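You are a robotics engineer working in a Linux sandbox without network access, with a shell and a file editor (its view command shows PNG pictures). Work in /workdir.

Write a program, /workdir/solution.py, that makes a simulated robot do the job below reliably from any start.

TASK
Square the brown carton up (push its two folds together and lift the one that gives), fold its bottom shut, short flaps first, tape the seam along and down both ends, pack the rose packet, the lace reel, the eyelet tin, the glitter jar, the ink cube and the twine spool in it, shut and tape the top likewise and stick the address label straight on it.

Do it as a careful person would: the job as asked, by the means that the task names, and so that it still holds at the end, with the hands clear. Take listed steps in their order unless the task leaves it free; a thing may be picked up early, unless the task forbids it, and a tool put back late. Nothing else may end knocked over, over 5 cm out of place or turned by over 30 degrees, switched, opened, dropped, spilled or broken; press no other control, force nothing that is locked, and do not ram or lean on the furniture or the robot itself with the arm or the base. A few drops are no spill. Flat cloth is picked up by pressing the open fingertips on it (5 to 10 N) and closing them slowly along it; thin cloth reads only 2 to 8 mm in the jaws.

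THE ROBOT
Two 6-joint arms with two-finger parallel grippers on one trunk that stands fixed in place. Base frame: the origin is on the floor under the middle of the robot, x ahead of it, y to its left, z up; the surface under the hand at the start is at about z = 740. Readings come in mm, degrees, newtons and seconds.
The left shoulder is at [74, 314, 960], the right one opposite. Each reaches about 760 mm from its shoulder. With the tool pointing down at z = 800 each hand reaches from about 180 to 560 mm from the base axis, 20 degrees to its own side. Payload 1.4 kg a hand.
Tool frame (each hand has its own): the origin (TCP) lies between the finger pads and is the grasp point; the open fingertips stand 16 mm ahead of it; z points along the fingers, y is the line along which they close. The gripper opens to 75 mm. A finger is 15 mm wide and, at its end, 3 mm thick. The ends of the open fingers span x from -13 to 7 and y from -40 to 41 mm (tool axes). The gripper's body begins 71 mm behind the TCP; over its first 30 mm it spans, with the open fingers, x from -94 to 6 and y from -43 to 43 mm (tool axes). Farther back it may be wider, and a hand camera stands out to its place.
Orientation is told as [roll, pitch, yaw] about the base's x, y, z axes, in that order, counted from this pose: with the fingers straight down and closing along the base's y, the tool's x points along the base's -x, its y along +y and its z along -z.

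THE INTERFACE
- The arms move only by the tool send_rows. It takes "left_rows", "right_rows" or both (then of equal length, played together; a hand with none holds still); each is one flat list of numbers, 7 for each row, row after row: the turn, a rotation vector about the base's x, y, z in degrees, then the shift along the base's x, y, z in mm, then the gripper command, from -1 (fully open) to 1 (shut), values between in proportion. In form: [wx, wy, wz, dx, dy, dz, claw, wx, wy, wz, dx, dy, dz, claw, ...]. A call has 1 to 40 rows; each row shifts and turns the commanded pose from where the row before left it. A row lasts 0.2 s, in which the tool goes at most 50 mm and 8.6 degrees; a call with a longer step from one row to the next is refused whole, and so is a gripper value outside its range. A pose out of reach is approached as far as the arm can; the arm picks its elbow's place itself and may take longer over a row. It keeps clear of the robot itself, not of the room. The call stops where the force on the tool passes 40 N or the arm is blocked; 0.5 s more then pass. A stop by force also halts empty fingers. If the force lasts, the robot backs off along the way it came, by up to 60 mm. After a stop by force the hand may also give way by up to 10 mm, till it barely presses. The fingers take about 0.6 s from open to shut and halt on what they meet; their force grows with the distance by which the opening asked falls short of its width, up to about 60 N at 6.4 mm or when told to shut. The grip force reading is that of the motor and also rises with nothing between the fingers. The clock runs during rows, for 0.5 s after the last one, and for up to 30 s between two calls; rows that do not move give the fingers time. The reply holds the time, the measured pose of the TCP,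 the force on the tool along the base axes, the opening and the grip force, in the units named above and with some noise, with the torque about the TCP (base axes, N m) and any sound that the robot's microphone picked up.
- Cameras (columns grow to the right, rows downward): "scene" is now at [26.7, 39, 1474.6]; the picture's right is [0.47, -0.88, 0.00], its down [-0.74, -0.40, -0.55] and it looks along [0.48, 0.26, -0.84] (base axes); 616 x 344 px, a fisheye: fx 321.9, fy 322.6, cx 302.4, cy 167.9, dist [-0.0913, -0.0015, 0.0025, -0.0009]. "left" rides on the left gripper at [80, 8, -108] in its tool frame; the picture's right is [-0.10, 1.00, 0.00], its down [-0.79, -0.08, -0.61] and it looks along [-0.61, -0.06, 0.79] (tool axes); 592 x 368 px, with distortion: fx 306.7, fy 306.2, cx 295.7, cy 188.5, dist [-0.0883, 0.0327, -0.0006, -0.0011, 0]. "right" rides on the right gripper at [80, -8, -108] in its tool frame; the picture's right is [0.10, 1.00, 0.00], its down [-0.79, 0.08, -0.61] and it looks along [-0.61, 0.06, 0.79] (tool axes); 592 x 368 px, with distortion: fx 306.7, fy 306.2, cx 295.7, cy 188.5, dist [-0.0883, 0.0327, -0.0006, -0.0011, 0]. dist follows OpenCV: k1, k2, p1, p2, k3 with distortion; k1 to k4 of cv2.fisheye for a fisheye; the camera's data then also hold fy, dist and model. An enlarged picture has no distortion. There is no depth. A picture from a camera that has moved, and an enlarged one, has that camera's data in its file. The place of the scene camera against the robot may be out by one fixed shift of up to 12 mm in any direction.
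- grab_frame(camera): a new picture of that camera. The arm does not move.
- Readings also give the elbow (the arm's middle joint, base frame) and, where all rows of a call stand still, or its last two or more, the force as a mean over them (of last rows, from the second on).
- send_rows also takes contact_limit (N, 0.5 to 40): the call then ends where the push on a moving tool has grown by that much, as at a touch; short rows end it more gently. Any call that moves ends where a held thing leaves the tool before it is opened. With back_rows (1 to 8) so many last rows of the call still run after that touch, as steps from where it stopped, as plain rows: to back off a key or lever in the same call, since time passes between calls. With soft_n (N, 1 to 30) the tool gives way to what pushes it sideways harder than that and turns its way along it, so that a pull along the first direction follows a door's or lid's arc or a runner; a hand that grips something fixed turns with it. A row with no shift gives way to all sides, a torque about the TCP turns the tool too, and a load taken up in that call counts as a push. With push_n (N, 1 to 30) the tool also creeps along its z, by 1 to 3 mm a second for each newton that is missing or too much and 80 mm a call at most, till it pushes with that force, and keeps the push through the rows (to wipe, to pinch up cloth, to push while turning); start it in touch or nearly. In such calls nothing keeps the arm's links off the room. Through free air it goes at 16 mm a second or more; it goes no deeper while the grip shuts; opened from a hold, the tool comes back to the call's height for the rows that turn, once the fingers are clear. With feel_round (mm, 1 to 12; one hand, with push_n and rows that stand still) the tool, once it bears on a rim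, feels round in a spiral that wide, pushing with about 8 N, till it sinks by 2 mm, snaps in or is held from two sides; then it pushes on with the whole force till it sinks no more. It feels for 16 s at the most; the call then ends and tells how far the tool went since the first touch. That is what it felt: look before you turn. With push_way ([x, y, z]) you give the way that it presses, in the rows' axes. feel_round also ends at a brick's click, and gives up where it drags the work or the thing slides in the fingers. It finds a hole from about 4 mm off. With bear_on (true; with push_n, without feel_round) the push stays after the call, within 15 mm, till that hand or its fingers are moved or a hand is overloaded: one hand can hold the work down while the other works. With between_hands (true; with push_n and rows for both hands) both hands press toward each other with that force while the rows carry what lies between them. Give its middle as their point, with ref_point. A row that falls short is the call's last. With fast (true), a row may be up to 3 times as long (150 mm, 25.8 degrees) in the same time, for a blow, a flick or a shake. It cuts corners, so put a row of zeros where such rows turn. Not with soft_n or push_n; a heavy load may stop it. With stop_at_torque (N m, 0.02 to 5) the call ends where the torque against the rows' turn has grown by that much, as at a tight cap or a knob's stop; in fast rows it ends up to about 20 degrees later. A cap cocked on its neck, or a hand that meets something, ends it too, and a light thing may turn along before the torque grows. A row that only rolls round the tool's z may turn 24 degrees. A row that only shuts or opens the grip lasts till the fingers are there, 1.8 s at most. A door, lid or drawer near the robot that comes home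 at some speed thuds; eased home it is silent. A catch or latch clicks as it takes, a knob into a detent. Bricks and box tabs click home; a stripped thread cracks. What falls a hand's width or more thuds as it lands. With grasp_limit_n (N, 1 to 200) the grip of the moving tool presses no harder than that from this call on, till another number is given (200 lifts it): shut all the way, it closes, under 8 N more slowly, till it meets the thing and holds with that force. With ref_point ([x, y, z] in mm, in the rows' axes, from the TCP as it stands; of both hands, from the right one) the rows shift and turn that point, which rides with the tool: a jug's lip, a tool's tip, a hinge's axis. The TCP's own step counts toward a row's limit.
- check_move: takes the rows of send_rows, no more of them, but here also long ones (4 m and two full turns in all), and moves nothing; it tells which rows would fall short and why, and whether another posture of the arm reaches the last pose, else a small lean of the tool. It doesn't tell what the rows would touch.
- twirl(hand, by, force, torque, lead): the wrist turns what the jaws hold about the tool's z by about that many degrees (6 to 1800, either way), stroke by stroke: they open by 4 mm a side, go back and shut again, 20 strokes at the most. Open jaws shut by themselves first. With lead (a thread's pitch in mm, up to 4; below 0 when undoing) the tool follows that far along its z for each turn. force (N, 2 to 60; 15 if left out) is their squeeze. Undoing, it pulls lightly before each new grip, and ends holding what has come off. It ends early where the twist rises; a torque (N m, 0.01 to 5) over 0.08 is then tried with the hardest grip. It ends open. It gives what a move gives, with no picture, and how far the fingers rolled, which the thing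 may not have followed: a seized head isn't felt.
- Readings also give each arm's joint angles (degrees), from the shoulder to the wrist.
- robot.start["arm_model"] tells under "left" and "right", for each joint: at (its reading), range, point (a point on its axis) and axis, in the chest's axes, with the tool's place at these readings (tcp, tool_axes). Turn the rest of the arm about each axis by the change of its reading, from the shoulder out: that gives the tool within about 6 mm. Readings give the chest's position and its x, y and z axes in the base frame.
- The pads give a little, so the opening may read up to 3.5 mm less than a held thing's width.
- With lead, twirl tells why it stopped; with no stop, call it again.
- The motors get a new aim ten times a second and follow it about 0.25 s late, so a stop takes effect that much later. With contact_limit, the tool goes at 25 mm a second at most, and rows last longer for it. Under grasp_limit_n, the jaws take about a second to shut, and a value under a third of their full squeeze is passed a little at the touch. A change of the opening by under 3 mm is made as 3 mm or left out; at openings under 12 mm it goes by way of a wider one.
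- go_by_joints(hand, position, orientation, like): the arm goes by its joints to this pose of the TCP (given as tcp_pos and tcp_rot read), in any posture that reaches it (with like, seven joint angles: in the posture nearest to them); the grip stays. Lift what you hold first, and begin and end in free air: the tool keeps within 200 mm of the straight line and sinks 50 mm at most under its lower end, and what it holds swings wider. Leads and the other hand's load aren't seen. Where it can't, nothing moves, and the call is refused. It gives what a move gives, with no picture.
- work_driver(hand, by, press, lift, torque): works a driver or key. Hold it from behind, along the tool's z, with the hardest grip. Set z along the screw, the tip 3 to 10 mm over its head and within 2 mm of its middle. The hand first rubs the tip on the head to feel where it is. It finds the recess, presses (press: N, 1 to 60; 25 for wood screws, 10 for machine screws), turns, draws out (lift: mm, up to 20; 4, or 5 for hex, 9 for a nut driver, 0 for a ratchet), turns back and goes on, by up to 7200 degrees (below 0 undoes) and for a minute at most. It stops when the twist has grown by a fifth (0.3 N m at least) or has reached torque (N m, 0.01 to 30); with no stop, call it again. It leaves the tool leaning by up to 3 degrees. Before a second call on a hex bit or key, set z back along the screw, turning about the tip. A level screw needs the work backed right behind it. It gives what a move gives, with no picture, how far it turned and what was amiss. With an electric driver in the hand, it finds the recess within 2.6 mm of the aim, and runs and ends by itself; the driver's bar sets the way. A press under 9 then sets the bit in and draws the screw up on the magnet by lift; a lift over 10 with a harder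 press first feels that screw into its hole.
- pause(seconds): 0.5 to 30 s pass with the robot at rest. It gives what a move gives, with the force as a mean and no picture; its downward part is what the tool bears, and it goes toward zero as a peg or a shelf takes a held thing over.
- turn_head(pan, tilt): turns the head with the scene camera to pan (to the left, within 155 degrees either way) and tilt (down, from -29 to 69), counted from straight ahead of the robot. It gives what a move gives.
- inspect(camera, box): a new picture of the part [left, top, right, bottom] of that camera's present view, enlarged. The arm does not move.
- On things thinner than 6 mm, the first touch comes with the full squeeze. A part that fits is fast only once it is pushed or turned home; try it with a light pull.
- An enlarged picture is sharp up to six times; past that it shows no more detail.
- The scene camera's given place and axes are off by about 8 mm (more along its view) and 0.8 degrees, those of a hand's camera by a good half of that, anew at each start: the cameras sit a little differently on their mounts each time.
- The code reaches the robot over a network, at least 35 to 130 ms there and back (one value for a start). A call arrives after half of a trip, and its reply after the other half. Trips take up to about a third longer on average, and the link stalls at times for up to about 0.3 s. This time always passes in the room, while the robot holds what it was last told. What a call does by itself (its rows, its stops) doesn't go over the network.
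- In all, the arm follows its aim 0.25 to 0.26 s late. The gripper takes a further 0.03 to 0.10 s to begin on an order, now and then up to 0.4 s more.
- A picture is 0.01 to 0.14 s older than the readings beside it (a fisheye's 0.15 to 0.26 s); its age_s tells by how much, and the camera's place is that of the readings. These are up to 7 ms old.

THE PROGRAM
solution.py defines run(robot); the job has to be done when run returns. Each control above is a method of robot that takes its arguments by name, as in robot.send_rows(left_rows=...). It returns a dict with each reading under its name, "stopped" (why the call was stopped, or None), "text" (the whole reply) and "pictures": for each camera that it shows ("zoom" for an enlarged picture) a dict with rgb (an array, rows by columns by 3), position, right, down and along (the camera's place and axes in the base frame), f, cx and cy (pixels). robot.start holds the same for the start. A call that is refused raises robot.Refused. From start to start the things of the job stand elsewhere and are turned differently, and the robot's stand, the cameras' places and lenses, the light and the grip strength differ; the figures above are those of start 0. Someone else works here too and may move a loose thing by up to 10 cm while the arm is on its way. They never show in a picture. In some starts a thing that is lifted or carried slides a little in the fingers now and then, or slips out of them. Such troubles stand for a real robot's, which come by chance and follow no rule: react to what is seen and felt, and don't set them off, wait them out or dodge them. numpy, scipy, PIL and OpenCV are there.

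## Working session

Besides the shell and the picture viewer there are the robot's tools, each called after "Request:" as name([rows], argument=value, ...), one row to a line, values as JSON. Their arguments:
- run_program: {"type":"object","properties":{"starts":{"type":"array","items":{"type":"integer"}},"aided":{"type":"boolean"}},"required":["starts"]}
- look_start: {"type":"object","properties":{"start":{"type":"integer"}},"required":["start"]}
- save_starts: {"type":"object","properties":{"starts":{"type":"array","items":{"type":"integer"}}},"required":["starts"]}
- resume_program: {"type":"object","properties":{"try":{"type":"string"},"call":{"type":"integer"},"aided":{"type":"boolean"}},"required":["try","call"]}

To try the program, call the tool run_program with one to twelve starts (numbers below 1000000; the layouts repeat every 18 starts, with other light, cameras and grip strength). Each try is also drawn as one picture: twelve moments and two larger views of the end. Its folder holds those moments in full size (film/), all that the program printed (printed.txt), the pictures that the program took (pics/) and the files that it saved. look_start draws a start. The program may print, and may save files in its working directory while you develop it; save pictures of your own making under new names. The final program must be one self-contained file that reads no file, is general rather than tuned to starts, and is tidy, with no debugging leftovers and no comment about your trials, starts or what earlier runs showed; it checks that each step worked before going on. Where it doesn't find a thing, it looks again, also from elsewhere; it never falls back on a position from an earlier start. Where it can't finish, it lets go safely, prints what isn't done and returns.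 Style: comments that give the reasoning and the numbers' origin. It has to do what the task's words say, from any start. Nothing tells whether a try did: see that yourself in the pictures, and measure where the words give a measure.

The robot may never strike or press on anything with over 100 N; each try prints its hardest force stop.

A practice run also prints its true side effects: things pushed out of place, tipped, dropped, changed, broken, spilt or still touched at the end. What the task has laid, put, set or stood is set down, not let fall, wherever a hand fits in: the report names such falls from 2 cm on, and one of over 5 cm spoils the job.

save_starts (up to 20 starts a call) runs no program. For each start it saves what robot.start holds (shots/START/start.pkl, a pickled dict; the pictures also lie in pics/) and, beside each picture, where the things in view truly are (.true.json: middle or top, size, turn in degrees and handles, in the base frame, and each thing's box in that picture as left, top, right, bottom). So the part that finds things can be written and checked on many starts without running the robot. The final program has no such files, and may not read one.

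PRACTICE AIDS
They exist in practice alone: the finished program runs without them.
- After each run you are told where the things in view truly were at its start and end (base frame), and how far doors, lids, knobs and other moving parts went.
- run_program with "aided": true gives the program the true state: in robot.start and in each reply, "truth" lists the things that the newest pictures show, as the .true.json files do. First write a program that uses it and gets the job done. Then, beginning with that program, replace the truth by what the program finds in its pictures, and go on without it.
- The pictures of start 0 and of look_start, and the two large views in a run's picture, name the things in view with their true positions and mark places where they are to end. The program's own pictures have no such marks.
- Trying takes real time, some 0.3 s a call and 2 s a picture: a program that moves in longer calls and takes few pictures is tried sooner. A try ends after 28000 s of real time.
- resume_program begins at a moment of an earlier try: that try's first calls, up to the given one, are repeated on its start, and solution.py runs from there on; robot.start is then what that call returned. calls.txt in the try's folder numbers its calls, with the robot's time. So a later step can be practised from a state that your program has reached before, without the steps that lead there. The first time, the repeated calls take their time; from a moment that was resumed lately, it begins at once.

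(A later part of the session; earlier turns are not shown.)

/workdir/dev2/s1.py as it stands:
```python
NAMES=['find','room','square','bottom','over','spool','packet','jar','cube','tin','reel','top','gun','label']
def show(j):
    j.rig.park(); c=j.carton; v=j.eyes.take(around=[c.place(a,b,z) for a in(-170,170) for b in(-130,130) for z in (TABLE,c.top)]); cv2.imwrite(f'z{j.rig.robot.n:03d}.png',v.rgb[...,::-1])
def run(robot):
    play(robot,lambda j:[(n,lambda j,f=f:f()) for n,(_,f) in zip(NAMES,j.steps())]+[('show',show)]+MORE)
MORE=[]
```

```bash
cd /workdir; cat src/12_tape.py src/15_job.py src/14_label.py
```

```text
# --------------------------------------------------------------------------------- taping

# In the gun's frame (u from the handle to the roller, v to the blade's side, z up as it lies).
ROLLER, ROLLER_RADIUS = vec(234, -33, 0), 12.5
GUN_MIDDLE, GUN_WEIGHT = vec(125, 10, -5), 4.8
GUN_BALLS = vec((-45, 0, 0, 18), (0, 0, 0, 18), (55, 30, 0, 30), (127, 28, 0, 56), (185, -15, 0, 38), (228, -22, 0, 36))
HANDLE_HEIGHT = TABLE + 29
ON_WALL = LENGTH / 2 + BOARD + ROLLER_RADIUS
RIPS = 18                             # tape leaves its roll audibly every 20 mm: 12 times on top, 3 on each end


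class GunGrip:
    """How the right hand holds the gun's handle: `along` it, and leaning toward the roller."""

    def __init__(self, along, lean, camera_side):
        self.camera_side = camera_side
        self.axes = tool_axes(vec(sin(lean), 0, -cos(lean)), camera_side * EX)
        self.tip = along * EX + TIP_AHEAD * self.axes[:, 2]

    def at(self, origin, axes, borne=1):
        aim = Aim(origin + axes @ self.tip, axes @ self.axes)
        return aim.pushing(borne * GUN_WEIGHT * EZ, origin + axes @ GUN_MIDDLE)

    def lying(self, place, lift=0, borne=0):
        return self.at(place(0, 0, HANDLE_HEIGHT + lift), place.axes, borne)

    def rolling(self, roller, axes, force=ZERO):
        return self.at(roller - axes @ ROLLER, axes).pushing(force, roller)

    def gun_in(self, pose):
        """The gun's origin and axes, given the hand's pose."""
        axes = pose.axes @ self.axes.T
        return pose.tip - axes @ self.tip, axes

    def cargo(self):
        return np.c_[(GUN_BALLS[:, :3] - self.tip) @ self.axes, GUN_BALLS[:, 3]]


# Taping needs the camera toward the roller, and for that the gun has to lie turned to the left.
# As it lies at first it takes another grip, more upright the nearer it is to the base plate.
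TAPING_GRIP = GunGrip(40, 22, 1)
CARRYING_GRIPS = [GunGrip(30, lean, -1) for lean in (25, 12, 0, -10, 35)]


class Taping(Folding):
    """Handles the tape gun.  It is drawn toward the robot, nose down."""

    gun_home = gun_rest = None        # where it belongs, and where it waits between the seams
    passes = 0                        # over the seam in hand
    rolling = 9                       # N on the roller; tape takes hold from about 6 N

    def gun_ease(self, grip, place):
        return self.fits(self.right, [grip.lying(place), grip.lying(place, 90), grip.lying(place, 45, 1)], 56, [self.gun.name])

    def carrying_grip(self, *places):
        return max(CARRYING_GRIPS, key=lambda grip: min(12, *(self.gun_ease(grip, place) for place in places)))

    def choose_gun_rest(self, carrying):
        """A free place beside the work where both grips reach the gun."""
        terrain, rated = self.rig.terrain, []
        for x, y, yaw in grid(np.arange(250, 400, 15), np.arange(-500, -360, 15), (55, 65, 75)).reshape(-1, 3):
            place = Place(vec(x, y, 0), yaw)
            centres = place(0, 0, TABLE + 10) + GUN_BALLS[:, :3] @ place.axes.T
            room = min((terrain.distance(centres) - GUN_BALLS[:, 3]).min(),
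                       (norm((centres - self.work)[:, :2]) - GUN_BALLS[:, 3]).min() - 150,     # the turning carton
                       terrain.read(terrain.to_edge, centres[3:]).min() - 25)
            if room > 3:
                rated.append((min(room, 15, *(self.gun_ease(grip, place) for grip in (carrying, TAPING_GRIP)))
                              - norm(place.centre - vec(300, -410, 0)) / 50 - abs(yaw - 65) / 10, place))
        rating, place = max(rated, key=lambda pair: pair[0], default=(-9, None))
        if rating < -2:
            raise Trouble("there is no room to lay the tape gun ready")
        return place

    def take_gun(self, grip):
        rig, arm, gun = self.rig, self.right, self.gun
        # The fingers hide the gun from the hand's camera unless the hand stands off to that side.
        for _ in range(3):
            rig.travel(arm, grip.lying(gun.place, 135).shifted(70 * grip.camera_side * gun.place.u + 20 * gun.place.v), FULL_OPEN)
            if self.still_there(arm, gun):
                break
        if self.gun_ease(grip, gun.place) < -3:
            raise Trouble("the tape gun has been moved out of this grip's reach")
        arm.jaws = 56
        rig.move(arm, grip.lying(gun.place, 80), grip.lying(gun.place, 40), step=20)
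        rig.settle(arm, within=1)
        rig.move(arm, grip.lying(gun.place))
        rig.settle(arm, within=1.5)
        if not 18 < rig.grip(arm, 0) < 26:
            rig.grip(arm, 56)
            raise Trouble("the fingers missed the tape gun's handle")
        rig.move(arm, grip.lying(gun.place, 3, 1), grip.lying(gun.place, 60, 1), step=8, rest=1)
        arm.take(gun, grip.cargo(), functools.partial(self.lay_gun, grip, gun.place))
        rig.obstacles[gun.name] = []

    def lay_gun(self, grip, place):
        rig, arm = self.rig, self.right
        rig.travel(arm, grip.lying(place, 60, 1))
        rig.move(arm, grip.lying(place, 12, 1))
        rig.settle(arm, within=1.5)
        rig.move(arm, grip.lying(place, 0, 1), grip.lying(place), step=3)
        rig.grip(arm, 56)
        arm.release()
        rig.move(arm, grip.lying(place, 90), step=20)
        self.note(self.gun, place)

    def lay_gun_ready(self):
        self.look_for(self.gun)
        if self.gun_home and self.gun.place.off(self.gun_rest)[0] < 25 and self.gun_ease(TAPING_GRIP, self.gun.place) > 2:
            return
        grip = self.carrying_grip(self.gun.place)
        self.gun_rest = self.choose_gun_rest(grip)
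        self.take_gun(grip)
        self.gun_home = self.gun_home or self.gun.place
        self.lay_gun(grip, self.gun_rest)
        self.look_for(self.gun)

    def return_gun(self):
        self.look_for(self.gun)
        grip = self.carrying_grip(self.gun.place, self.gun_home)
        self.take_gun(grip)
        self.lay_gun(grip, self.gun_home)
        self.look_for(self.gun)
        distance, twist = self.gun.place.off(self.gun_home)
        if distance > 25 or twist > 10:
            raise Trouble("the tape gun is not back in its place")

    def tape_shut(self, centre):
        """Folds the long flaps and tapes them; False if both jam on the short ones."""
        grip = TAPING_GRIP
        self.lay_gun_ready()
        folded = self.see_longs()
        if max(folded.values()) < 30:
            self.crease_longs()
            folded = self.see_longs()
        if max(folded.values()) < 30:
            return False
        distance, twist = self.seam().off(Place(centre, 0))
        reach = self.right.room(grip.rolling(*self.roller_at(ON_WALL + 16, -54, 75)))
        if min(folded.values()) > 30 and (distance > 25 or twist > 9 or reach < 5):
            self.slide_to(Place(centre, 0))
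        self.hold_shut(folded)
        self.take_gun(grip)
        self.passes += 1
        rips = self.tape_seam()
        self.lay_gun(grip, self.gun_rest)
        self.see_carton()
        if self.taped_share() < 0.9 or (self.passes == 1 and rips < RIPS):
            self.rolling = max(self.rolling, 12)
            raise Trouble("the tape did not take hold all the way")
        self.passes = 0
        return True

    def taped_share(self):
        """On how much of the upper seam the scene camera sees tape, which is yellower than the flaps."""
        place = self.seam()
        points = place.centre + grid(np.arange(-108, 109, 9), (-8, 8, -60, 60), [self.carton.top])[:, :, 0] @ place.axes.T
        view = self.eyes.take(around=[place(u, v, self.carton.top) for u in (-140, 140) for v in (-110, 110)])
        yellow = self.eyes.hues(view, sample(view.rgb, view.pixels(points)))[..., 1]
        return np.mean(yellow[:, :2].min(1) - np.median(yellow[:, 2:]) > 0.17)

    def hold_down(self, v):
        """Sets the shut left hand on the carton's top, `v` to the left of the seam."""
        rig, place = self.rig, self.seam()
        aim = Aim(place(-40, v, self.carton.top + 3), leaning(-place.v, 46, -place.u))
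        rig.move(self.left, aim.shifted(20 * EZ), aim.shifted(6 * EZ), step=10)
        rig.bear(self.left, aim, -20 * EZ)
        return self.left.aim

    def roller_at(self, u, z, slope):
        """The roller's middle, `z` above the seam, and the axes of the gun with its handle raised by `slope`."""
        place = self.seam()
        return place(u, 0, self.carton.top + z), place.axes @ turn(EY, slope) @ turn(EX, 90)

    def tape_seam(self):
        """Up the far wall, along the top and down the near wall; tells how many rips were heard."""
        rig, left, right, place, grip = self.rig, self.left, self.right, self.seam(), TAPING_GRIP
        drift = np.zeros((2, 3))      # a shift and a turn that keep the roller on its track
        before = rig.heard("rip")

        def roll(u, z, slope, push=ZERO, step=4):
            roller, axes = self.roller_at(u, z, slope)
            rig.follow({right: [grip.rolling(roller + drift[0], spin(drift[1]) @ axes, push)],
                        left: [hold.pushing(-0.7 * at_height(push, 0))]}, step=step)
            origin, axes = grip.gun_in(right.pose)
            missing = roller - origin - axes @ ROLLER
            if right.width < 15:
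                raise Trouble("the tape gun slipped out of the fingers")
            if norm(missing) > 25:                              # it keeps within 10 mm
                raise Trouble("the tape gun's roller does not find the carton where it should be")
            drift[0] = np.clip(drift[0] + 0.5 * (missing - push * (missing @ push) / (push @ push + 1e-9)), -12, 12)
            drift[1] = np.clip(drift[1] + 0.5 * np.degrees(np.cross(axes[:, 2], -place.v)), -5, 5)
            self.rolled(grip, u, z, slope, (round(push @ place.u), round(push[2])), drift.ravel())
            return -missing[2]

        def press(way, due, *stops):
            """Rolls a stretch, and once more and harder if the rips that are due have not come."""
            while True:
                for stop in stops:
                    roll(*stop, self.rolling * way)
                if rig.heard("rip") - before >= due or self.rolling >= 15:
                    return
                self.rolling += 3

        def along_top(*pairs):
            for pair in pairs:
                press(-EZ, 3 + (122 - pair[-1]) // 20, *[(u, ROLLER_RADIUS, np.interp(u, (-108, 60), (40, 70))) for u in pair])

        hold = left.aim.pushing(-6 * EZ)
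        roller, axes = self.roller_at(120, 40, 60)
        rig.travel(right, grip.rolling(roller - 130 * place.v, axes))
        for stop in ((135, 36, 60), (162, 10, 63), (157, -25, 71), (152, -54, 75)):
            roll(*stop, step=15)
        roll(ON_WALL, -54, 75, -3 * place.u)
        for due, heights in enumerate(((-54,), (-46, -37, -28), (-21, -14)), 1):
            press(-place.u, due, *[(ON_WALL, z, 75) for z in heights])
        # The end walls jut out under the flaps, and a roller that cuts a corner gets caught there.
        roll(ON_WALL, -12, 74, -place.u)
        roll(ON_WALL + 3, 18, 68, step=6)
        roll(106, 20, 68, step=6)
        roll(106, ROLLER_RADIUS, 70, -4 * EZ)
        along_top((104, 90), (76, 62))
        self.mark("half")
        # The tape holds the flaps now, and the left hand makes way.
        rig.lift_off(left, 20 * EZ + 12 * place.v)
        left.jaws = 0
        rig.shift(left, 50 * place.v)
        hold = self.hold_down(60)
        along_top(*np.linspace(48, -108, 12).reshape(-1, 2))
        # Pressed on within 8 mm of the top, the roller climbs back over the edge; so the top is felt.
        level = roll(-112, ROLLER_RADIUS, 40, -EZ)
        rig.lift_off(left, 20 * EZ)
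        hold = self.hold_down(12)                               # held aside, the carton would turn away
        roll(-ON_WALL - 4, 14, 40, step=6)
        roll(-ON_WALL - 10, level - 16, 40, step=6)
        roll(-ON_WALL, level - 15, 40, 3 * place.u)
        for due, heights in enumerate(((-16,), (-24, -34), (-43, -52)), RIPS - 2):
            press(place.u, due, *[(-ON_WALL, level + z, 42) for z in heights])
        self.mark("near")
        rips = rig.heard("rip") - before
        for slope in (48, 54, 60):                              # this brings the blade down on the tape
            roll(-ON_WALL, level - 49, slope, 5 * place.u)
        for u, z in ((-150, -50), (-165, -20), (-165, 40)):
            roll(u, z, 62, step=8)
        rig.lift_off(left, 60 * EZ + 60 * place.v)
        self.mark("taped")
        return rips

    def rolled(self, *a):
        pass


# -------------------------------------------------------------------------------- the job

class Job(Labelling):
    """Puts the steps in order.  Each begins with a look, so it can be tried again."""

    def shut_and_tape(self, centre, lift):
        for deepest in (158, 163, 166):
            self.attempt(self.bring, 90, self.carton.place.centre, lift)
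            self.attempt(self.fold_shorts, deepest)
            self.attempt(self.bring, 180, centre, lift)
            if self.attempt(self.tape_shut, centre):
                return
        raise Trouble("the long flaps jam on the short ones")

    def steps(self):
        attempt = self.attempt
        return [("finding the things", lambda: (attempt(self.calibrate), attempt(self.survey))),
                ("making room", lambda: attempt(self.make_room)),
                ("squaring the carton up", lambda: attempt(self.erect, tries=4)),
                ("shutting and taping the bottom", lambda: self.shut_and_tape(self.work, 16)),
                ("turning the carton over", lambda: attempt(self.turn_over)),
                *[(f"packing the {name}", functools.partial(attempt, self.pack, item))
                  for name in PLACES for item in self.items if item.name == name],
                # Filled, it is slid, not lifted; farther left, the gun gets down its lower near end.
                ("shutting and taping the top", lambda: self.shut_and_tape(vec(WORK_X + 12, 28, 0), 2)),
                ("putting the tape gun back", lambda: attempt(self.return_gun)),
                ("sticking the label on", lambda: attempt(self.stick_label))]


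def run(robot):
    job = Job(robot)
    steps = job.steps()
    try:
        while steps:
            steps[0][1]()
            steps.pop(0)
        job.rig.park()
        print("The carton is packed, taped and labelled.")
    except (Trouble, robot.Refused, ValueError) as trouble:
        print(f"Giving up: {trouble}.  Not done: {', '.join(name for name, _ in steps)}.")


# ------------------------------------------------------------------------------ the label

class Labelling(Packing):
    """Sticks the label where the instruction card shows it: lengthwise, midway along one flap."""

    skew = 0                          # of the fingers on the label, in its plane

    def at_feeder(self, skew, u=0, above=0):
        feeder = self.feeder()
        return Aim(feeder(u - 45, 0, TABLE + self.label.height + above), leaning(feeder.u, 65, -feeder.v) @ turn(EY, skew))

    def take_label(self):
        """Pinches the 22 mm that jut out of the feeder, and peels the rest off."""
        rig, arm = self.rig, self.right
        self.look_for(self.label)
        self.skew = max((0, -8, 8, -16, 16, -24, 24), key=lambda skew: min(5, arm.room(self.at_feeder(skew, -70, 130))))
        at = functools.partial(self.at_feeder, self.skew)
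        rig.travel(arm, at(-50, 12), 30)
        rig.move(arm, at(-20))
        rig.settle(arm)
        rig.move(arm, at(), step=5)
        rig.settle(arm, within=1.2)
        rig.grip(arm, 0, PINCH)
        self.mark("label")
        rig.move(arm, at(0, 15), at(-10, 50), step=4)
        rig.move(arm, at(-70, 130))
        arm.take(self.label, vec((0, 0, 35, 42), (0, 20, 80, 45)))
        rig.obstacles[self.label.name] = []
        if arm.width < 0.2:
            arm.release()
            raise Trouble("the fingers missed the label")

    def lay_label(self):
        """The drooping far edge sticks first; the hand then swings down round it and slips out."""
        rig, arm, place = self.rig, self.right, self.seam()

        def at(u, above):
            return Aim(place(u, -43, self.carton.top + above), leaning(place.u, 62, -place.v) @ turn(EY, self.skew))

        rig.travel(arm, at(-15, 125))
        rig.move(arm, at(-15, 85))
        rig.settle(arm)
        rig.move(arm, at(-19, 64), at(-29, 45), at(-37, 25), at(-42, 9), step=3)
        arm.jaws = 12
        arm.release()
        rig.move(arm, at(-42, 14), rest=5)
        rig.move(arm, at(-55, 13), at(-75, 14), step=3)
        rig.move(arm, at(-110, 70))

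    def label_on_carton(self):
        place, top = self.see_carton().place, self.carton.top
        view = self.eyes.take(around=[place(u, v, top) for u in (-140, 140) for v in (-110, 110)])
        return self.eyes.find(view, self.label, place.centre, 80, base=top - self.label.height)

    def stick_label(self):
        rig, arm = self.rig, self.right
        if not self.label_on_carton():
            if not arm.held or arm.width < 0.2:
                self.take_label()
            self.lay_label()
        found = self.label_on_carton()
        if not found:
            raise Trouble("the label is not on the carton")
        place = Place(found.centre, wrap(found.yaw, 180))
        # Dabs, for wiping would drag the carton along.
        dabs = [self.pressing(place, (u, 0, self.carton.top), 0, 15) for u in np.linspace(46, -46, 5)]
        rig.travel(arm, dabs[0].shifted(60 * EZ), 44)
        for aim in dabs:
            rig.move(arm, aim.shifted(8 * EZ))
            rig.bear(arm, aim, -10 * EZ)
            self.mark("dab")
            rig.lift_off(arm, 10 * EZ)
        rig.shift(arm, 50 * EZ)
        askew = abs(wrap(place.yaw - self.carton.place.yaw, 180))
        if askew > 5:
            print(f"The label sits {askew:.0f} degrees askew.")
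```

```bash
cd /workdir; cat src/10_flat.py
```

```text
# ---------------------------------------------------------------- making room, squaring up

WORK_X = 395.0                        # nearer, the base plate is in the tape gun's way


class Squaring(Handling):
    """Brings the flat carton to where both hands work well, and squares it up there."""

    def choose_places(self):
        """As near and as far right as may be, for the things to be packed lie on the left."""
        for y in range(-30, 101, 10):
            # The left hand needs 25 mm of table in front of the carton, and room from the base
            # plate; the balls that stand for the hand reach some 20 mm too far that way.
            for x in np.arange(max(390, self.rig.terrain.near_edge + 162), 480, 3):
                place = Place(vec(x, y, 0), -90)
                if self.left.room(self.pin(place, -14, TABLE).pushing(-5 * EZ)) > -12:
                    break
            fold = np.array([self.fold(place, angle) + v * place.v for angle in (0, 15, 30) for v in range(-140, 141, 20)])
            aims = [self.under_fold(place, 0, -25, 36), self.under_fold(place, 16, 20, 52)]
            if (min(block.distance(fold).min() for block in self.gun.blocks() + self.label.blocks()) > 15
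                    and self.rig.terrain.distance(fold).min() > 5
                    and self.fits(self.right, aims, FULL_OPEN, ["carton"] + [item.name for item in self.items]) > 4):
                break
        self.flat_place = place
        self.work = vec(WORK_X, np.clip(y - 40, -45, 20), 0)

    def flat_footprint(self, place):
        return Block(place(WIDTH / 2, 0, TABLE), place.axes, ((LENGTH + WIDTH) / 2 + 12, FLAP + 62, 50))

    def keep_out(self):
        """Where the flat carton will slide, the left hand will stop it, and the carton will stand."""
        start, end = self.carton.place, self.flat_place
        way = [Place(start.centre + share * (end.centre - start.centre), start.yaw + share * (end.yaw - start.yaw))
               for share in np.linspace(0, 1, 5)]
        return [*map(self.flat_footprint, way), Block(end(-150, 30, TABLE), end.axes, (65, 65, 50)),
                Block(at_height(self.work, TABLE) - 400 * EY, np.eye(3), (400, 565, 50))]

    def in_the_way(self, blocks):
        return sorted((item for item in self.items
                       if min(block.distance(item.outline(item.place)).min() for block in blocks) < -4),
                      key=lambda item: item.place.centre[1])

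    def make_room(self):
        """Moves the things that are in the way; the far ones may have to wait for the carton's move."""
        self.find_fallen()
        self.choose_places()
        for _ in range(2):
            for item in self.in_the_way(self.keep_out()):
                self.move_aside(item, self.keep_out())
        left_over = self.in_the_way(self.keep_out()[1:5])
        if left_over:
            raise Trouble(f"the {left_over[0].name} cannot be got out of the carton's way")
        self.slide_flat_carton()
        for item in self.in_the_way(self.keep_out()):
            if not self.move_aside(item, self.keep_out()):
                raise Trouble(f"the {item.name} cannot be got out of the way")

    def see_flat_carton(self):
        """Locates the flat carton with the scene camera."""
        eyes = self.eyes
        self.rig.park()
        place = eyes.find_flat_carton()
        view = eyes.take(around=[place(u, v, TABLE) for u in (-150, 320) for v in (-165, 165)])
        values = np.zeros(3)
        for reach in (25, 10, 4):
            edges = eyes.flat_edges(view, place.moved(values), reach)
            if len(edges[0]) < 40:
                raise Trouble("the flat carton's edges do not show")
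            values = fit(lambda v: outline_misses(view, place.moved(v), edges), values, vec(30, 30, 6), reach / 3)
        self.note_carton(self.carton.but(place=place.moved(values)))
        return self.carton.place

    def slide_flat_carton(self):
        arm, goal = self.right, self.flat_place
        spots = [(WIDTH / 2 + 25, v, TABLE + 13) for v in (-70, 0)]
        for _ in range(6):
            place = self.see_flat_carton()
            beyond, aside, _ = place.centre - goal.centre
            if -5 < beyond < 14 and abs(aside) < 10 and place.off(goal)[1] < 4:
                return
            hold = self.plan_drag(arm, place, goal, spots)
            if hold is None:
                break
            self.rig.travel(arm, self.pressing(place, *hold).back(70), FULL_OPEN)
            self.drag(arm, place, goal, hold, 8)
        raise Trouble("the flat carton could not be slid into place")

    def fold(self, place, angle):
        """The middle of the right fold, with the tube opened by an angle."""
        return place(LENGTH / 2 + (WIDTH + 2) * cos(angle), 0, TABLE + BOARD + WIDTH * sin(angle))

    def at_other_fold(self, aim, place, angle, force):
        """An aim that pushes the right fold at the left one; any higher would only tip the tube."""
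        fold = self.fold(place, angle)
        return aim.pushing(force * unit(place(-LENGTH / 2, 0, TABLE) - fold), fold - 15 * place.v)

    def under_fold(self, place, angle, depth, lean, force=0):
        """The right hand's lower finger, reaching `depth` past the right fold as that rises by `angle`."""
        axes = leaning(-place.u, lean, -place.v)
        point = self.fold(place, angle) - 15 * place.v + axes @ vec(0, -3, depth)
        point[2] = max(point[2], TABLE + 3)
        return self.at_other_fold(finger_aim(point, axes, -1), place, angle, force)

    def back_lean(self, angle):
        """The fold sticks to a finger's back as long as that faces the left fold to within 15 degrees."""
        return np.interp(angle, (8, 22, 48, 76, 101, 135), (24, 18, 9, 0, -9, -22))

    def behind_fold(self, place, angle, force=0, depth=19):
        """The shut right hand with the right fold on a finger's back, `depth` from the tip.

        The back slopes by 20 degrees, up to a ledge 77 mm from the tip.
        """
        stretch = norm((self.flat_place.centre - self.right.points[0])[:2])        # far off, the wrist needs a slant
        axes = turn(place.u, np.interp(stretch, (490, 540), (0, 6))) @ leaning(-place.u, self.back_lean(angle), -place.v)
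        tip = self.fold(place, angle) - 25 * place.v + axes @ vec(0, -min(2 + 0.37 * depth, 25), depth)
        return self.at_other_fold(Aim(tip, axes), place, angle, force)

    def at_left_fold(self, place, u, lean, z=TABLE + 6):
        return Aim(place(u, -10, z), leaning(place.u, lean, -place.v))

    def pin(self, place, depth, z):
        """The left hand's lower finger, `depth` in from the near edge of the left short flap."""
        return finger_aim(place(35, depth - SHORT_WALL / 2 - FLAP, z + 1), leaning(place.v, 36, -place.u), -1)

    def pin_lower_layer(self):
        """Sets a left fingertip on the lower long flap, which sticks out 3.5 mm from the short one above."""
        rig, arm, place = self.rig, self.left, self.carton.place
        rig.travel(arm, self.pin(place, -14, TABLE + 75), FULL_OPEN)
        rig.move(arm, self.pin(place, -14, TABLE + 5), step=15)
        table = TABLE + rig.bear(arm, self.pin(place, -14, TABLE), -5 * EZ)[2]
        for further in (0, 4, 8):
            # The tip goes into the gap between the layers, till it nudges the carton, and then down.
            rig.move(arm, arm.aim.slack(), self.pin(place, further - 9, table + 5.5), step=3)
            rig.settle(arm)
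            rig.move(arm, self.pin(place, further + 5, table + 5.5), self.pin(place, further + 7, table + BOARD), step=2)
            if rig.bear(arm, arm.aim.shifted(1.5 * place.v), -14 * EZ)[2] > -1.7:
                return
        rig.lift_off(arm, 70 * EZ)
        raise Trouble("the finger does not get on the carton's lower layer")

    def prime(self):
        """Pushing the folds together only jams a tube that lies dead flat, so the right fold is
        first lifted a little while the lower layer is pinned.  The creases keep a third of that."""
        rig, left, right = self.rig, self.left, self.right
        place = self.carton.place
        beside = self.under_fold(place, 0, 0, 36).shifted(10 * place.u)
        rig.travel(right, beside.shifted(70 * EZ), FULL_OPEN)
        rig.move(right, beside.shifted(3 * EZ), step=15)
        beside = beside.shifted(rig.bear(right, beside.shifted(-2 * EZ), -4 * EZ)[2] * EZ)
        rig.move(right, beside.shifted(2 * EZ), step=3)
        self.pin_lower_layer()
        self.mark("pinned")
        for further in (0, 9, 5):                               # a tip that butts the fold shoves the carton along
            place, beside = Place(place(-further, 0, 0), place.yaw), beside.shifted(-further * place.u)
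            lifting = [self.under_fold(place, *at).pushing(2 * (EZ - place.u)) for at in ((6, 14, 36), (14, 20, 40), (16, 22, 52))]
            rig.move(right, beside.shifted(-EZ - 6 * place.u))
            rig.settle(right)
            rig.move(right, beside.shifted(-EZ - 21 * place.u), *lifting, step=4)
            rig.wait(3)
            self.mark("lifted")
            if norm(right.lag[1:]) < 7:                         # about 4 under the fold, 12 butting against it
                break
            rig.move(right, *lifting[1::-1], beside.shifted(-12 * place.u), beside.shifted(2 * EZ), step=4)
        else:
            raise Trouble("the finger does not get under the carton's fold")
        rig.follow({left: [left.aim.slack().shifted(shift) for shift in (4 * EZ, 14 * EZ - 10 * place.v)],
                    right: [right.aim.slack()]}, step=3)
        rig.shift(left, 70 * EZ - 6 * place.v, step=25)
        self.note_carton(self.carton.but(place=place, corner=15))

    def stop_left_fold(self):
        """The left hand's shut fingers stand on the table against the left fold."""
        rig, arm, place = self.rig, self.left, self.carton.place
        rig.travel(arm, self.at_left_fold(place, -138, 25, TABLE + 100), 0)
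        rig.move(arm, self.at_left_fold(place, -138, 25, TABLE + 5), step=12)
        rig.settle(arm)
        astray = place.centre[1] - self.flat_place.centre[1]
        if astray > 12:                                         # a tube that sprang back is pushed home
            place = Place(place(astray, 0, 0), place.yaw)
            self.note_carton(self.carton.but(place=place))
        rig.move(arm, self.at_left_fold(place, -124, 25, TABLE + 5).pushing(place.u), step=4)
        rig.bear(arm, self.at_left_fold(place, -124, 25, TABLE + 1), -10 * EZ)
        self.mark("stop")

    def squeeze(self, aim):
        """Takes the right hand to an aim while the left one braces; tells how far short it stays."""
        stop, u = self.left.aim, self.carton.place.u
        braced = stop.slack().pushing(0.7 * norm(aim.force) * u - 10 * EZ)
        self.rig.follow({self.right: [aim], self.left: [braced]}, step=5, rest=1)
        self.mark("push")
        return self.right.lag @ u

    def push_ajar(self):
        """The first push is the hardest, and the fold would slide up a bare finger.  So it is taken
        into the corner between finger and palm.  Still flat, the tube stops the hand 15 mm short."""
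        rig, place = self.rig, self.carton.place
        scoop = [self.under_fold(place, *at) for at in ((4, 8, 36), (12, 20, 42), (22, 45, 55), (32, 60, 54))]
        rig.move(self.right, *scoop[2:], step=6)
        if all(self.squeeze(self.under_fold(place, 37, 84, 51, force)) > 3 for force in (5, 10, 16, 24)):
            raise Trouble("the carton does not open")
        # The jaws take no wider angle.  Held there for a while, the tube comes to rest at 8 degrees.
        rig.wait(8)
        self.squeeze(scoop[3])
        rig.move(self.right, *scoop[2::-1], scoop[0].shifted(25 * place.u + 5 * EZ), step=5)
        self.right.jaws = 0
        rig.move(self.right, self.behind_fold(place, 8).shifted(25 * place.u + 20 * EZ), step=6)
        self.note_carton(self.carton.but(corner=8))

    def push_square(self):
        """The shut right hand carries the right fold up its arc.  Returns the place as that hand felt it."""
        felt, corner = self.carton.place, self.carton.corner
        self.rig.move(self.right, self.behind_fold(felt, corner).shifted(12 * felt.u), step=6)
        for _ in range(2):
            felt = Place(felt(self.squeeze(self.behind_fold(felt, corner, 5)), 0, 0), felt.yaw)
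        for angle in (14, 22, 34, 48, 62, 76):
            # The hand keeps within 10 mm of its aim; one that meets nothing swings 20 mm past it.
            short = self.squeeze(self.behind_fold(felt, angle, 7)) if angle > corner else 0
            if short > 17 or (short < -15 and corner < 15):
                raise Trouble("the carton's fold does not follow the finger")
        return felt

    def over_bend(self, felt):
        """Let go at 90 degrees, the tube falls back to 30.  Bent to its limit of 135, it keeps 90."""
        rig, left, right, start = self.rig, self.left, self.right, self.carton.place
        slide = max(start.centre[1] - min(self.flat_place.centre[1] - 83, -35), 0)

        def slid(place, angle):
            return Place(place(slide * max(cos(angle) / cos(119), 0), 0, 0), place.yaw)

        def pressing(angle, force):
            place = slid(felt, 119)
            aim = self.behind_fold(place, angle, force / 5, depth=74 + 18 * sin(self.back_lean(angle)))
            return aim.pushing(-force * EZ, self.fold(place, angle))

        # The left hand slides the lower wall along, while the right one holds the upper wall back.
        for angle, lean in ((84, 30), (92, 37), (101, 45), (110, 52), (119, 58)):
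            sliding = self.at_left_fold(slid(start, angle), -124 + 12 * cos(angle), lean, TABLE + 12)
            rig.follow({right: [self.behind_fold(slid(felt, angle), angle, 5, depth=(angle - 40) / 2)],
                        left: [sliding.pushing(4 * start.u)]}, step=6)
        self.mark("bent")
        # The ledge comes down on the upper wall; from then on the table's grip holds the lower one.
        rig.move(right, self.behind_fold(slid(felt, 119), 119, 5, depth=62), pressing(123, 8), step=5)
        place = slid(start, 119)
        rig.move(left, left.aim.slack().shifted(-30 * place.u + 4 * EZ), step=6)
        rig.move(left, self.at_left_fold(place, -236, 58, TABLE + 70), self.at_left_fold(place, -336, 30, TABLE + 180), step=25)
        self.mark("alone")
        rig.move(right, pressing(129, 9), pressing(135, 10), step=5)
        rig.wait(12)
        self.mark("held")
        rig.move(right, *[pressing(angle, 0) for angle in (130, 118, 106)], pressing(100, 0).shifted(12 * EZ), step=6)
        rig.shift(right, 35 * EZ + 25 * place.u, step=6)
        self.mark("freed")
        rig.move(right, Aim(right.aim.tip + 90 * EZ + 40 * place.u, leaning(place.v, 20)), step=25)
        self.note_carton(self.carton.but(place=place, corner=93))

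    def square_up(self):
        """Opens the lying tube to a right angle, from flat or from wherever a failed go has left it."""
        if self.carton.corner < 7:
            self.slide_flat_carton()
            self.prime()
            self.stop_left_fold()
            self.push_ajar()
        else:
            self.stop_left_fold()
            place = self.carton.place
            self.rig.travel(self.right, self.behind_fold(place, self.carton.corner).shifted(25 * place.u + 40 * EZ), 0)
        self.over_bend(self.push_square())
        corner = self.see_carton(["corner"]).corner
        if not 82 < corner < 102:
            raise Trouble(f"the carton's corner rests at {corner:.0f} degrees")

    def see_carton(self, loose=(), guesses=None, park=True):
        """Locates the carton with the scene camera, near its last place and then farther off.

        `loose` names the angles that are in doubt; after a mishap it may look like any of `guesses`.
        """
        guesses = guesses or [self.carton]
        if park:
            self.rig.park()
        corners = np.array([plate.centre + plate.axes @ (plate.half * (a, b, 0)) for guess in guesses
                            for plate in guess.plates() for a in (-1, 1) for b in (-1, 1)])
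        for reach, twist in ((25, 10), (115, 30), (170, 90)):
            margin = (reach + 15 + twist / 2) * (EX + EY)
            view = self.eyes.take(around=np.r_[corners + margin, corners - margin])
            share, carton = max((self.eyes.fit_carton(view, guess, loose, reach, twist) for guess in guesses),
                                key=lambda pair: pair[0])
            if share > (0.6 if reach > 25 else 0.75):           # of its outline that shows where it should
                self.note_carton(carton)
                moved = min(guess.place.off(carton.place)[0] for guess in guesses)
                return self.see_carton(loose, park=False) if reach > 25 and moved > 10 else carton
        raise Trouble("the carton does not look as it should")

    def mark(self, word):
        pass
```

```bash
cd /workdir; cat src/13_pack.py; cat dev2/lg dev2/sm; cat dev2/mk.py; cat dev2/stage.py
```

```text
# ------------------------------------------------------------------- turning over, packing

FLOOR = TABLE + 2 * BOARD
GRAVITY_CENTRE = 66.0                 # above the bottom of the open carton, from its plates' areas


# The short flaps will sweep both ends of the box, so everything goes across its middle: four things
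# on the floor and two on top of them.  For each: u (to the right) and v (away from the robot) where
# it is set down, the height above the floor that it stands at, and how the hand has to lean there
# (to the right, and away) to get its camera and its wrist between the flaps.  The hand cannot get
# to the long walls, so the first two are then pushed there, to the v that is given last.
PLACES = {"twine spool": (0, 6, -2, 5, 6, 62), "rose packet": (3, -12, 0, 7, 1, -59),
          "glitter jar": (-10, 3, -1, 2, 6, None), "ink cube": (36, 9, 0, 20, 8, None),
          "eyelet tin": (-4, 33, 36, 2, 13, None), "lace reel": (-4, -33, 36, 4, -10, None)}


class Packing(Taping):
    """Turns the carton right way up and fills it."""

    def quarter_turn(self):
        """Tips the carton away from the robot, squeezed between the two hands' shut fingertips.

        They hold it at its centre of gravity, so their friction is enough for it to follow as they
        twist by 77 degrees; the table does the rest.  Returns where the hands left that centre.
        """
        rig, place, height = self.rig, self.seam(), LENGTH / 2 + BOARD
        # Of the spots that are held: u, and how far ahead the edge is that the carton tips over.
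        along, ahead = (self.off_middle(), GRAVITY_CENTRE) if self.carton.on_end else (0, height)
        inward = {arm: -arm.side * place.v for arm in rig.arms}
        spots = {arm: place(along, 0, TABLE) - (WIDTH / 2 + BOARD + 1) * way for arm, way in inward.items()}

        def aim(arm, u, z, twist, out=0, force=0):
            return Aim(spots[arm] + u * place.u + z * EZ - out * inward[arm],
                       turn(place.v, twist) @ leaning(inward[arm], 48, -place.u)).pushing(force * inward[arm])

        def both(*stages, **options):
            rig.follow({arm: [aim(arm, *stage) for stage in stages] for arm in rig.arms}, **options)

        for arm in rig.arms:
            rig.travel(arm, aim(arm, 0, height + 15, -55, 28), 0)
        both((0, height, -55, 8))
        rig.settle(*rig.arms, within=1.5)
        both((0, height, -55), (0, height, -55, -2, 3), step=3, rest=1)
        for arm, way in inward.items():
            spots[arm] = spots[arm] + way * ((arm.pose.tip - spots[arm]) @ way)
        both((0, height, -55, 0, 15), step=4, rest=1)
        summit = np.degrees(np.arctan2(ahead, height))
        both(*[(-angle / 2.5, 8 + ahead * sin(min(angle, summit)) + height * cos(min(angle, summit)), angle - 55, 0, 15)
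               for angle in (0, 15, 30, 45, 60, 77)], step=6)
        self.mark("turned")
        both((-22, ahead + 27, 22, 0, 15), (0, ahead + 2, 22, 0, 15), step=4, rest=1)
        self.mark("landed")
        if max((arm.lag @ way for arm, way in inward.items())) > 12:
            raise Trouble("the carton slipped from between the hands")
        both((0, ahead + 2, 22), (0, ahead + 2, 22, 10), step=4)
        both((0, ahead + 30, 0, 40))
        return place(along, 0, 0)

    def off_middle(self):
        """Where the centre of gravity lies along u when the carton stands on end."""
        return (LONG_WALL + BOARD) / 2 - GRAVITY_CENTRE

    def turn_over(self):
        """Bottom up and right way up, the carton has the same outline; only the tape tells which it is."""
        held = self.carton.place.centre
        for _ in range(5):
            place, corner = Place(held, self.seam().yaw), self.carton.corner
            shut = Carton(place, corner=corner, short=(90, 90), long=(90, 90))
            self.see_carton(["corner"], [shut, shut.but(place=Place(place(-self.off_middle(), 0, 0), place.yaw), on_end=True)])
            if not self.carton.on_end and self.taped_share() < 0.5:
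                self.note_carton(Carton(self.carton.place, corner=self.carton.corner, shut_below=True))
                return self.see_carton(["corner"])
            held = self.quarter_turn()
        raise Trouble("the carton does not turn over")

    def crosswise(self):
        """The carton's place with u to the right."""
        return Place(self.carton.place.centre, -90 + wrap(self.carton.place.yaw + 90, 180))

    def way_in(self, aim):
        """Aims from above the flaps down to near one in the box.  High up, the hand must lean to reach."""
        outward, box = unit(at_height(aim.tip - self.left.points[0], 0)), self.crosswise()
        # It comes in a little aside, so that neither its camera nor its back can land on a flap.
        near = aim.shifted(30 * EZ + np.interp((aim.tip - box.centre) @ box.u, (36, 60), (11, -6)) * box.u)
        return [Aim(at_height(near.tip + share * (box.centre - near.tip), TABLE + z), turn(np.cross(outward, EZ), lean) @ aim.axes)
                for z, lean, share in ((235, 16, 0.5), (165, 5, 0.3), (115, 0, 0))] + [near]

    def box_axes(self, lean, roll):
        u = self.crosswise().u
        return turn(u, roll) @ leaning(u, lean)

    def in_box(self, grasp):
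        """The aim that sets a held thing on its place, tilted as far as the hand leans otherwise than it did."""
        box, thing = self.crosswise(), grasp.thing
        u, v, height, lean, roll, _ = PLACES[thing.name]
        upright = grasp.at(Place(ZERO, box.yaw - grasp.yaw), 0)
        rotation = self.box_axes(lean, roll) @ upright.axes.T
        foot = box(u, v, FLOOR + height + thing.size[0] / 2 * norm(rotation[:2, 2]))
        return Aim(foot + rotation @ upright.tip, rotation @ upright.axes)

    def take_for_packing(self, thing):
        """Picks a thing up with a lean that suits its place in the box, if need be after moving it."""
        box, lean, moved = self.crosswise(), PLACES[thing.name][3], False
        round_carton = [Block(box(200, 0, TABLE), box.axes, (LENGTH / 2 + 255, 190, 50))]
        for _ in range(7):
            grasp = next((g for g in self.grasps(self.left, thing, thing.place, lean) if abs(g.pitch - lean) < 17), None)
            if grasp and (moved or grasp.merit > 2):
                if self.pick(grasp):
                    return grasp
            elif self.move_aside(thing, round_carton) or grasp:
                moved = True
            else:
                break
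        raise Trouble(f"the left hand gets no hold on the {thing.name}")

    def set_in_box(self, thing):
        """Leaves the hand in the box, above the thing, and returns the aim at which it let go."""
        rig, arm = self.rig, self.left
        grasp = self.take_for_packing(thing)
        self.see_carton(park=False)
        aim = self.in_box(grasp)
        way = self.way_in(aim)
        rig.travel(arm, way[0])
        self.check_hold(grasp)
        rig.move(arm, *way[1:3], step=15)
        rig.settle(arm, within=1.5)
        rig.move(arm, way[3], aim.shifted(12 * EZ), step=8)
        rig.move(arm, aim.shifted(-EZ), step=3)
        self.mark("set")
        rig.grip(arm, thing.size[1] + 6)
        arm.release()
        self.note(thing, None)
        rig.move(arm, aim.shifted(22 * EZ), way[3], step=8)
        return aim

    def pushes(self, thing, u, v):
        """Pairs of aims between which the shut fingers push a thing from a spot to its place in the box:
        with their sloping backs to a wall, and with their flat sides out of the right flap's way."""
        def touching(point, u, v):
            axes = self.box_axes(np.interp(u + point[0], (-20, 29, 60, 85), (0, 18, 36, 44)), np.interp(v, (-58, -30, -4, 16, 56), (-17, -2, 0, 10, 20)))
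            return Aim(self.crosswise()(u, v, FLOOR + top) - axes @ point, axes)

        goal, _, height, _, _, wall = PLACES[thing.name]
        (length, width, _), top, pairs = thing.size / 2, height + thing.height, []
        if wall and abs(wall) - abs(v) > 5:
            side = np.sign(wall)
            pairs.append([touching(vec(-3, 7 * side, -11), u, at - side * width) for at in (v - 6 * side, wall + 2 * side)])
        elif u + length > LENGTH / 2 - np.sqrt(FLAP**2 - (SHORT_WALL - BOARD / 2 - top)**2):
            pairs.append([touching(vec(6, 0, -11), at + length, np.clip(v, -54, 54)) for at in (u + 9, goal)])
        return pairs

    def push(self, start, end, inside):
        """Makes one such push, and leaves the hand above where it ended."""
        rig, arm, way = self.rig, self.left, self.way_in(start)
        if not inside:
            rig.travel(arm, way[0], 0)
            rig.move(arm, *way[1:3], step=15)
        if arm.jaws:
            rig.grip(arm, 0)
        rig.move(arm, way[3], start.shifted(16 * EZ), start, step=8)
        rig.move(arm, end, step=4)
        rig.settle(arm, within=1.5)
        self.mark("pushed")
        clear = end.shifted(6 * EZ + 5 * unit(start.tip - end.tip))
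        rig.move(arm, clear, self.way_in(clear)[3], step=8)
        return clear

    def see_in_box(self, thing):
        """A thing's u and v in the box, or None.  The near flap hides it from the scene camera."""
        for v, roll in ((20, 20), (-15, 5)):                     # what glares from one side may not from another
            box = self.crosswise()
            self.rig.travel(self.left, Aim(box(-30, v, TABLE + 240), turn(box.u, roll) @ leaning(heading(box.yaw + 15), 20 - roll)), FULL_OPEN)
            view = self.eyes.take(self.left)
            found = self.eyes.find(view, thing, box.centre, 100, base=FLOOR + PLACES[thing.name][2])
            self.packed(thing, view, found)
            self.see_carton()
            if found:
                return tuple((found.centre - self.carton.place.centre) @ self.crosswise().axes)[:2]
        return None

    def pack(self, thing):
        # Nearer than for taping, so that the hand reaches into the carton upright.
        station = vec(max(345, self.rig.terrain.near_edge + 65), max(self.work[1], -25), 0)
        try:
            self.find_fallen()
        except Trouble:
            if not thing.fallen:
                raise
            self.note(thing, None)                               # it is not on the table, so it fell into the carton
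        spot = None
        for _ in range(3):
            self.bring(90, station, 2)                           # pushing may have shifted it
            last = None
            if thing.place:
                last, spot = self.set_in_box(thing), PLACES[thing.name][:2]
            for start, end in self.pushes(thing, *spot) if spot else ():
                last = self.push(start, end, inside=last is not None)
            if last:
                self.rig.move(self.left, *self.way_in(last)[::-1], step=20)
            spot = self.see_in_box(thing)
            if spot is None:
                print(f"The {thing.name} should be in the carton, but does not show upright there.")
            if spot is None or not self.pushes(thing, *spot):
                return

    def packed(self, *a):
        pass
#!/bin/bash
grep -v "^    f \|^   [ 0-9][0-9][0-9] \|@ push\|@ seen" /workdir/runs/$1/out.txt | cut -c1-${2:-190}
#!/bin/bash
# sm RUN: one-glance summary of all starts of a run
for d in /workdir/runs/$1_start*; do echo "## $(basename $d) $(grep '^==' $d/out.txt | tail -1) $(tail -1 $d/out.txt) $(grep -o 'rips [0-9]*' $d/out.txt | uniq | tr '\n' ' ')"; grep -A1 "PRINT\|!" $d/out.txt | grep "PRINT\| line\|!" | cut -c1-${2:-170}; done
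#!/usr/bin/env python3
"mk.py STAGES.py [last] [run checkpoint]: joins src and the harness into solution.py"
import sys,glob,base64,zlib,re,pickle,py_compile
a=sys.argv[1:]; src=''.join(open(f).read() for f in sorted(glob.glob('/workdir/src/[0-9]*.py')))
top=re.findall(r'^class (\w+)',src,re.M)[-1]; state=''
if len(a)>3:
    raw=open(f'/workdir/runs/{a[2]}/k_{a[3]}.pkl','rb').read(); state=base64.b64encode(zlib.compress(raw)).decode(); print('resume',a[2],'call',dict(pickle.loads(raw)[1])['n'])
d='/workdir/dev2/'
open('/workdir/solution.py','w').write(src+open(d+'spy.py').read()+f'TOP={top}\nLAST={a[1] if len(a)>1 else None!r}\nSTATE={state!r}\nFIRST={a[4] if len(a)>4 else None!r}\n'+open(d+'stage.py').read()+open(d+'s1.py').read()+(open(d+a[0]).read() if a[0]!='s1.py' else ''))
py_compile.compile('/workdir/solution.py',doraise=True)
TRIES=2
ABBR=lambda n:''.join(w[0] for w in n.split()[2:])
_follow=Rig.follow
def follow(s,paths,**k):
    try: return _follow(s,paths,**k)
    finally:
        if VERBOSE[0]: log('    f',s.robot.n,*[f'{a.name[0]} {a.aim.tip} F{a.aim.force} lag{a.lag} read{vec(*s.reply[a.name+"_wrist_force"]).round()} w{a.width}' for a in paths],*s.sounds[follow.n:]); follow.n=len(s.sounds)
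follow.n=0; Rig.follow=follow; VERBOSE=[False]
def loud(f):
    def g(j):
        VERBOSE[0]=True
        try: f(j)
        finally: VERBOSE[0]=False
    return g
class Dev(TOP):
    pics=0
    def mark(s,word):
        spy=s.rig.robot
        if not spy.truth: log('  @',word,spy.n); return
        r=spy.grab_frame(camera='scene'); cv2.imwrite(f'm{spy.n:03d}_{word}.png',r['pictures']['scene']['rgb'][...,::-1]); c=spy.now.get('brown carton')
        log('  @',word,spy.n,'t%.0f'%spy.clock,*((c['centre'],c['yaw'],c['tilt']) if c else ()),*['%s=%g'%(ABBR(k),t['now']) for k,t in spy.now.items() if k.startswith('brown carton') and 'now' in t and abs(t['now'])>2 and k[13:]!='back wall'],
            *[f'| {a.name[0]} {a.lag} F{vec(*s.rig.reply[a.name+"_wrist_force"]).round()} w{a.width}' for a in s.rig.arms if np.abs(a.joints-PARKED).max()>6])
    def see_flat_carton(s):
        p=super().see_flat_carton(); log('  flat',p.centre[:2],round(p.yaw,1),s.rig.robot.now.get('brown carton',{}).get('centre')); return p
    def see_carton(s,*a,**k):
        expected=s.carton
        try: c=super().see_carton(*a,**k)
        finally:
            if hasattr(s.eyes,'seen'):
                v,px,good=s.eyes.seen; im=v.rgb.copy()
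                for p,g in zip(px,good): cv2.circle(im,(int(p[0]+.5),int(p[1]+.5)),1,(0,255,255) if g else (255,0,0),-1)
                cv2.imwrite(f'c{s.rig.robot.n:03d}.png',im[...,::-1]); pickle.dump(freeze(dict(view=v,expected=expected,a=a,hues=s.eyes.table_hues,q=[x.reading for x in s.rig.arms])),open(f'c{s.rig.robot.n:03d}.pkl','wb')); del s.eyes.seen
        log('  see',s.rig.robot.n,c.place.centre[:2],'%.1f corner %.1f'%(c.place.yaw,c.corner),vec(*c.short),vec(*c.long),'on end'*c.on_end,'score %.2f'%s.eyes.score,'off %.0f %.0f'%expected.place.off(c.place)); s.mark('seen'); return c
    def pick(s,g):
        ok=super().pick(g); log('  pick',g.thing.name,g.arm.name,g.pitch,ok,g.arm.width,'score %.2f'%s.eyes.score,s.rig.robot.n); return ok
    def attempt(s,step,*a,**k):
        r=super().attempt(step,*a,tries=TRIES); log(' ok',step.__name__,s.rig.robot.n,'t%.0f'%s.rig.robot.clock); return r
    def withdraw(s):
        log(*[l.strip()[19:60] for l in traceback.format_exc().splitlines() if l.startswith('  File')][1:]); s.mark('trouble'); super().withdraw()
    def still_there(s,arm,thing):
        old=thing.place; ok=super().still_there(arm,thing)
        if not ok or thing is s.gun: log('  still',thing.name,ok,'score %.2f'%s.eyes.score,'off %.0f %.0f'%old.off(thing.place))
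        return ok
    def survey(s):
        super().survey(); pickle.dump(freeze(s.view),open('survey.pkl','wb'))
    def taped_share(s):
        r=super().taped_share(); log('  tape share %.2f'%r,'rips',s.rig.heard('rip')); return r
    def put(s,g,p): super().put(g,p); log('  put',p.centre[:2])
    def drag(s,arm,a,b,*k): log('  drag',a.centre[:2],round(a.yaw,1),b.centre[:2],round(b.yaw,1),k); loud(lambda j:TOP.drag(s,arm,a,b,*k))(s)
def print(*a): log('PRINT',*a)
def checkpoint(job,name):
    drop=lambda d,*k:{a:b for a,b in d.items() if a not in k}
    e=drop(vars(job.eyes),'seen'); e['latest']={}
    S=dict(job=drop(vars(job),'views','view'),rig=drop(vars(job.rig),'reply'),eyes=e,arms=[vars(a) for a in job.rig.arms],n=job.rig.robot.n,name=name,truth=job.rig.robot.truth)
    pickle.dump(freeze(S),open(f'k_{name}.pkl','wb')); log('==',name,'call',S['n'],'t%.0f'%job.rig.robot.clock)
def play(robot,stages):
    spy=Spy(robot); job=Dev(spy); t0=time.time(); first=0
    if STATE: import zlib; D=restore(job,pickle.loads(zlib.decompress(base64.b64decode(STATE)))); spy.n=D['n']
    stages=stages(job)
    if STATE:
        first=[k for k,_ in stages].index(FIRST) if FIRST else [k for k,_ in stages].index(D['name'])+1
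    try:
        for name,f in stages[first:]:
            f(job); checkpoint(job,name)
            if name==LAST: break
    except Exception: log('\n'.join([l[:200] for l in traceback.format_exc().splitlines() if l.startswith('  File') or not l.startswith(' ')][-6:])); job.mark('fail'); checkpoint(job,'fail')
    log('real %.0f'%(time.time()-t0))
def _look(s,word):
    v=s.eyes.take(s.right); n=s.rig.robot.n; cv2.imwrite(f'h{n:03d}_{word}.png',v.rgb[...,::-1]); t=s.rig.robot.now.get('red tape gun')
    pickle.dump(freeze(dict(view=v,pose=s.right.pose,gun=t,hues=s.eyes.table_hues)),open(f'h{n:03d}.pkl','wb'))
    log('  look',word,n,'lag',s.right.lag,'w',s.right.width,*((t['centre'],t['handles'],t['yaw'],t['tilt']) if t else ()))
def _rolled(s,grip,u,z,e,F,drift):
    O,G=grip.gun_in(s.right.pose); p=s.seam(); d=(O+G@ROLLER-p(0,0,s.carton.top))@p.axes; r=s.rig
    log('   %3d %6.1f %5.1f %2d %-8s-> u %6.1f v %4.1f z %5.1f e %4.1f'%(r.robot.n,u,z,e,F,*d,np.degrees(np.arcsin(-G[2,0]))),drift,'L',s.left.lag.round(),*[l.split('heard')[1] for l in r.sounds[_rolled.n:]]); _rolled.n=len(r.sounds)
_rolled.n=0; Dev.look=_look; Dev.rolled=_rolled
def _packed(s,thing,v,found):
    n=s.rig.robot.n; cv2.imwrite(f'p{n:03d}.png',v.rgb[...,::-1]); box=s.crosswise(); T=s.rig.robot.now
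    pickle.dump(freeze(dict(view=v,box=box,truth=T,hues=s.eyes.table_hues,name=thing.name)),open(f'p{n:03d}.pkl','wb'))
    c=T.get('brown carton inside'); log('  found',thing.name,n,found and (found.centre-box.centre)@box.axes,'score %.2f'%s.eyes.score)
    if c: o=Place(vec(*(c.get('centre') or c.get('top'))),-90+wrap(c['yaw']+90,180)); log('  truly',*[f"| {i.name[-4:]} {(vec(*T[i.name]['centre'])-o(0,0,FLOOR+i.height/2))@o.axes} {T[i.name]['tilt']}" for i in s.items if i.name in T and norm((T[i.name]['centre']-o.centre)[:2])<130])
Dev.packed=_packed
```

```bash
cd /workdir; ls runs | tail -15; dev2/sm 096 | cut -c1-220
```

```text
095_start19
095_start23
095_start58
096_start18
096_start20
096_start21
096_start24
096_start25
096_start27
096_start28
096_start30
096_start31
096_start33
096_start34
096_start58
## 096_start18 == show call 792 t1570 real 2224 rips 18 rips 38 
## 096_start20 == show call 805 t1561 real 2199 rips 18 rips 36 
## 096_start21 == fail call 658 t1346 real 1831 rips 18 
PRINT At 1270 s: the long flaps do not go down.
 line 2247, in tape_shut  line 2092, in hold_shut
PRINT At 1325 s: the long flaps do not go down.
 line 2247, in tape_shut  line 2092, in hold_shut
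## 096_start24 == show call 967 t1841 real 2853 rips 18 rips 36 rips 56 
PRINT At 1508 s: the tape did not take hold all the way.
 line 2255, in tape_shut
## 096_start25 == show call 861 t1755 real 2452 rips 18 rips 38 
## 096_start27 == fail call 407 t855 real 1165 
   ! stopped 387 stopped in row 30 (right hand): the held thing left the tool; the commanded pose is now the measured
PRINT At 806 s: the right arm was stopped on its way.
 line 2251, in tape_shut  line 2203, in lay_gun  line 580, in travel
PRINT At 825 s: the tape gun is not to be seen.
 line 2236, in tape_shut  line 2213, in lay_gun_ready  line 1447, in look_for
## 096_start28 == fail call 441 t908 real 1244 
   ! stopped 403 stopped in row 34 (right hand): the held thing left the tool; the commanded pose is now the measured
PRINT At 812 s: the right arm was stopped on its way.
 line 2251, in tape_shut  line 2203, in lay_gun  line 580, in travel
PRINT At 891 s: the right hand cannot reach [ 431. -361.  889.].
 line 2248, in tape_shut  line 2184, in take_gun  line 566, in travel
## 096_start30 == show call 830 t1617 real 2339 rips 18 rips 37 
## 096_start31 == show call 803 t1574 real 2295 rips 18 rips 37 
## 096_start33 == show call 815 t1591 real 2294 rips 18 rips 37 
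## 096_start34 == show call 801 t1593 real 2303 rips 18 rips 37 
## 096_start58 == show call 900 t1816 real 2505 rips 18 rips 39 
```

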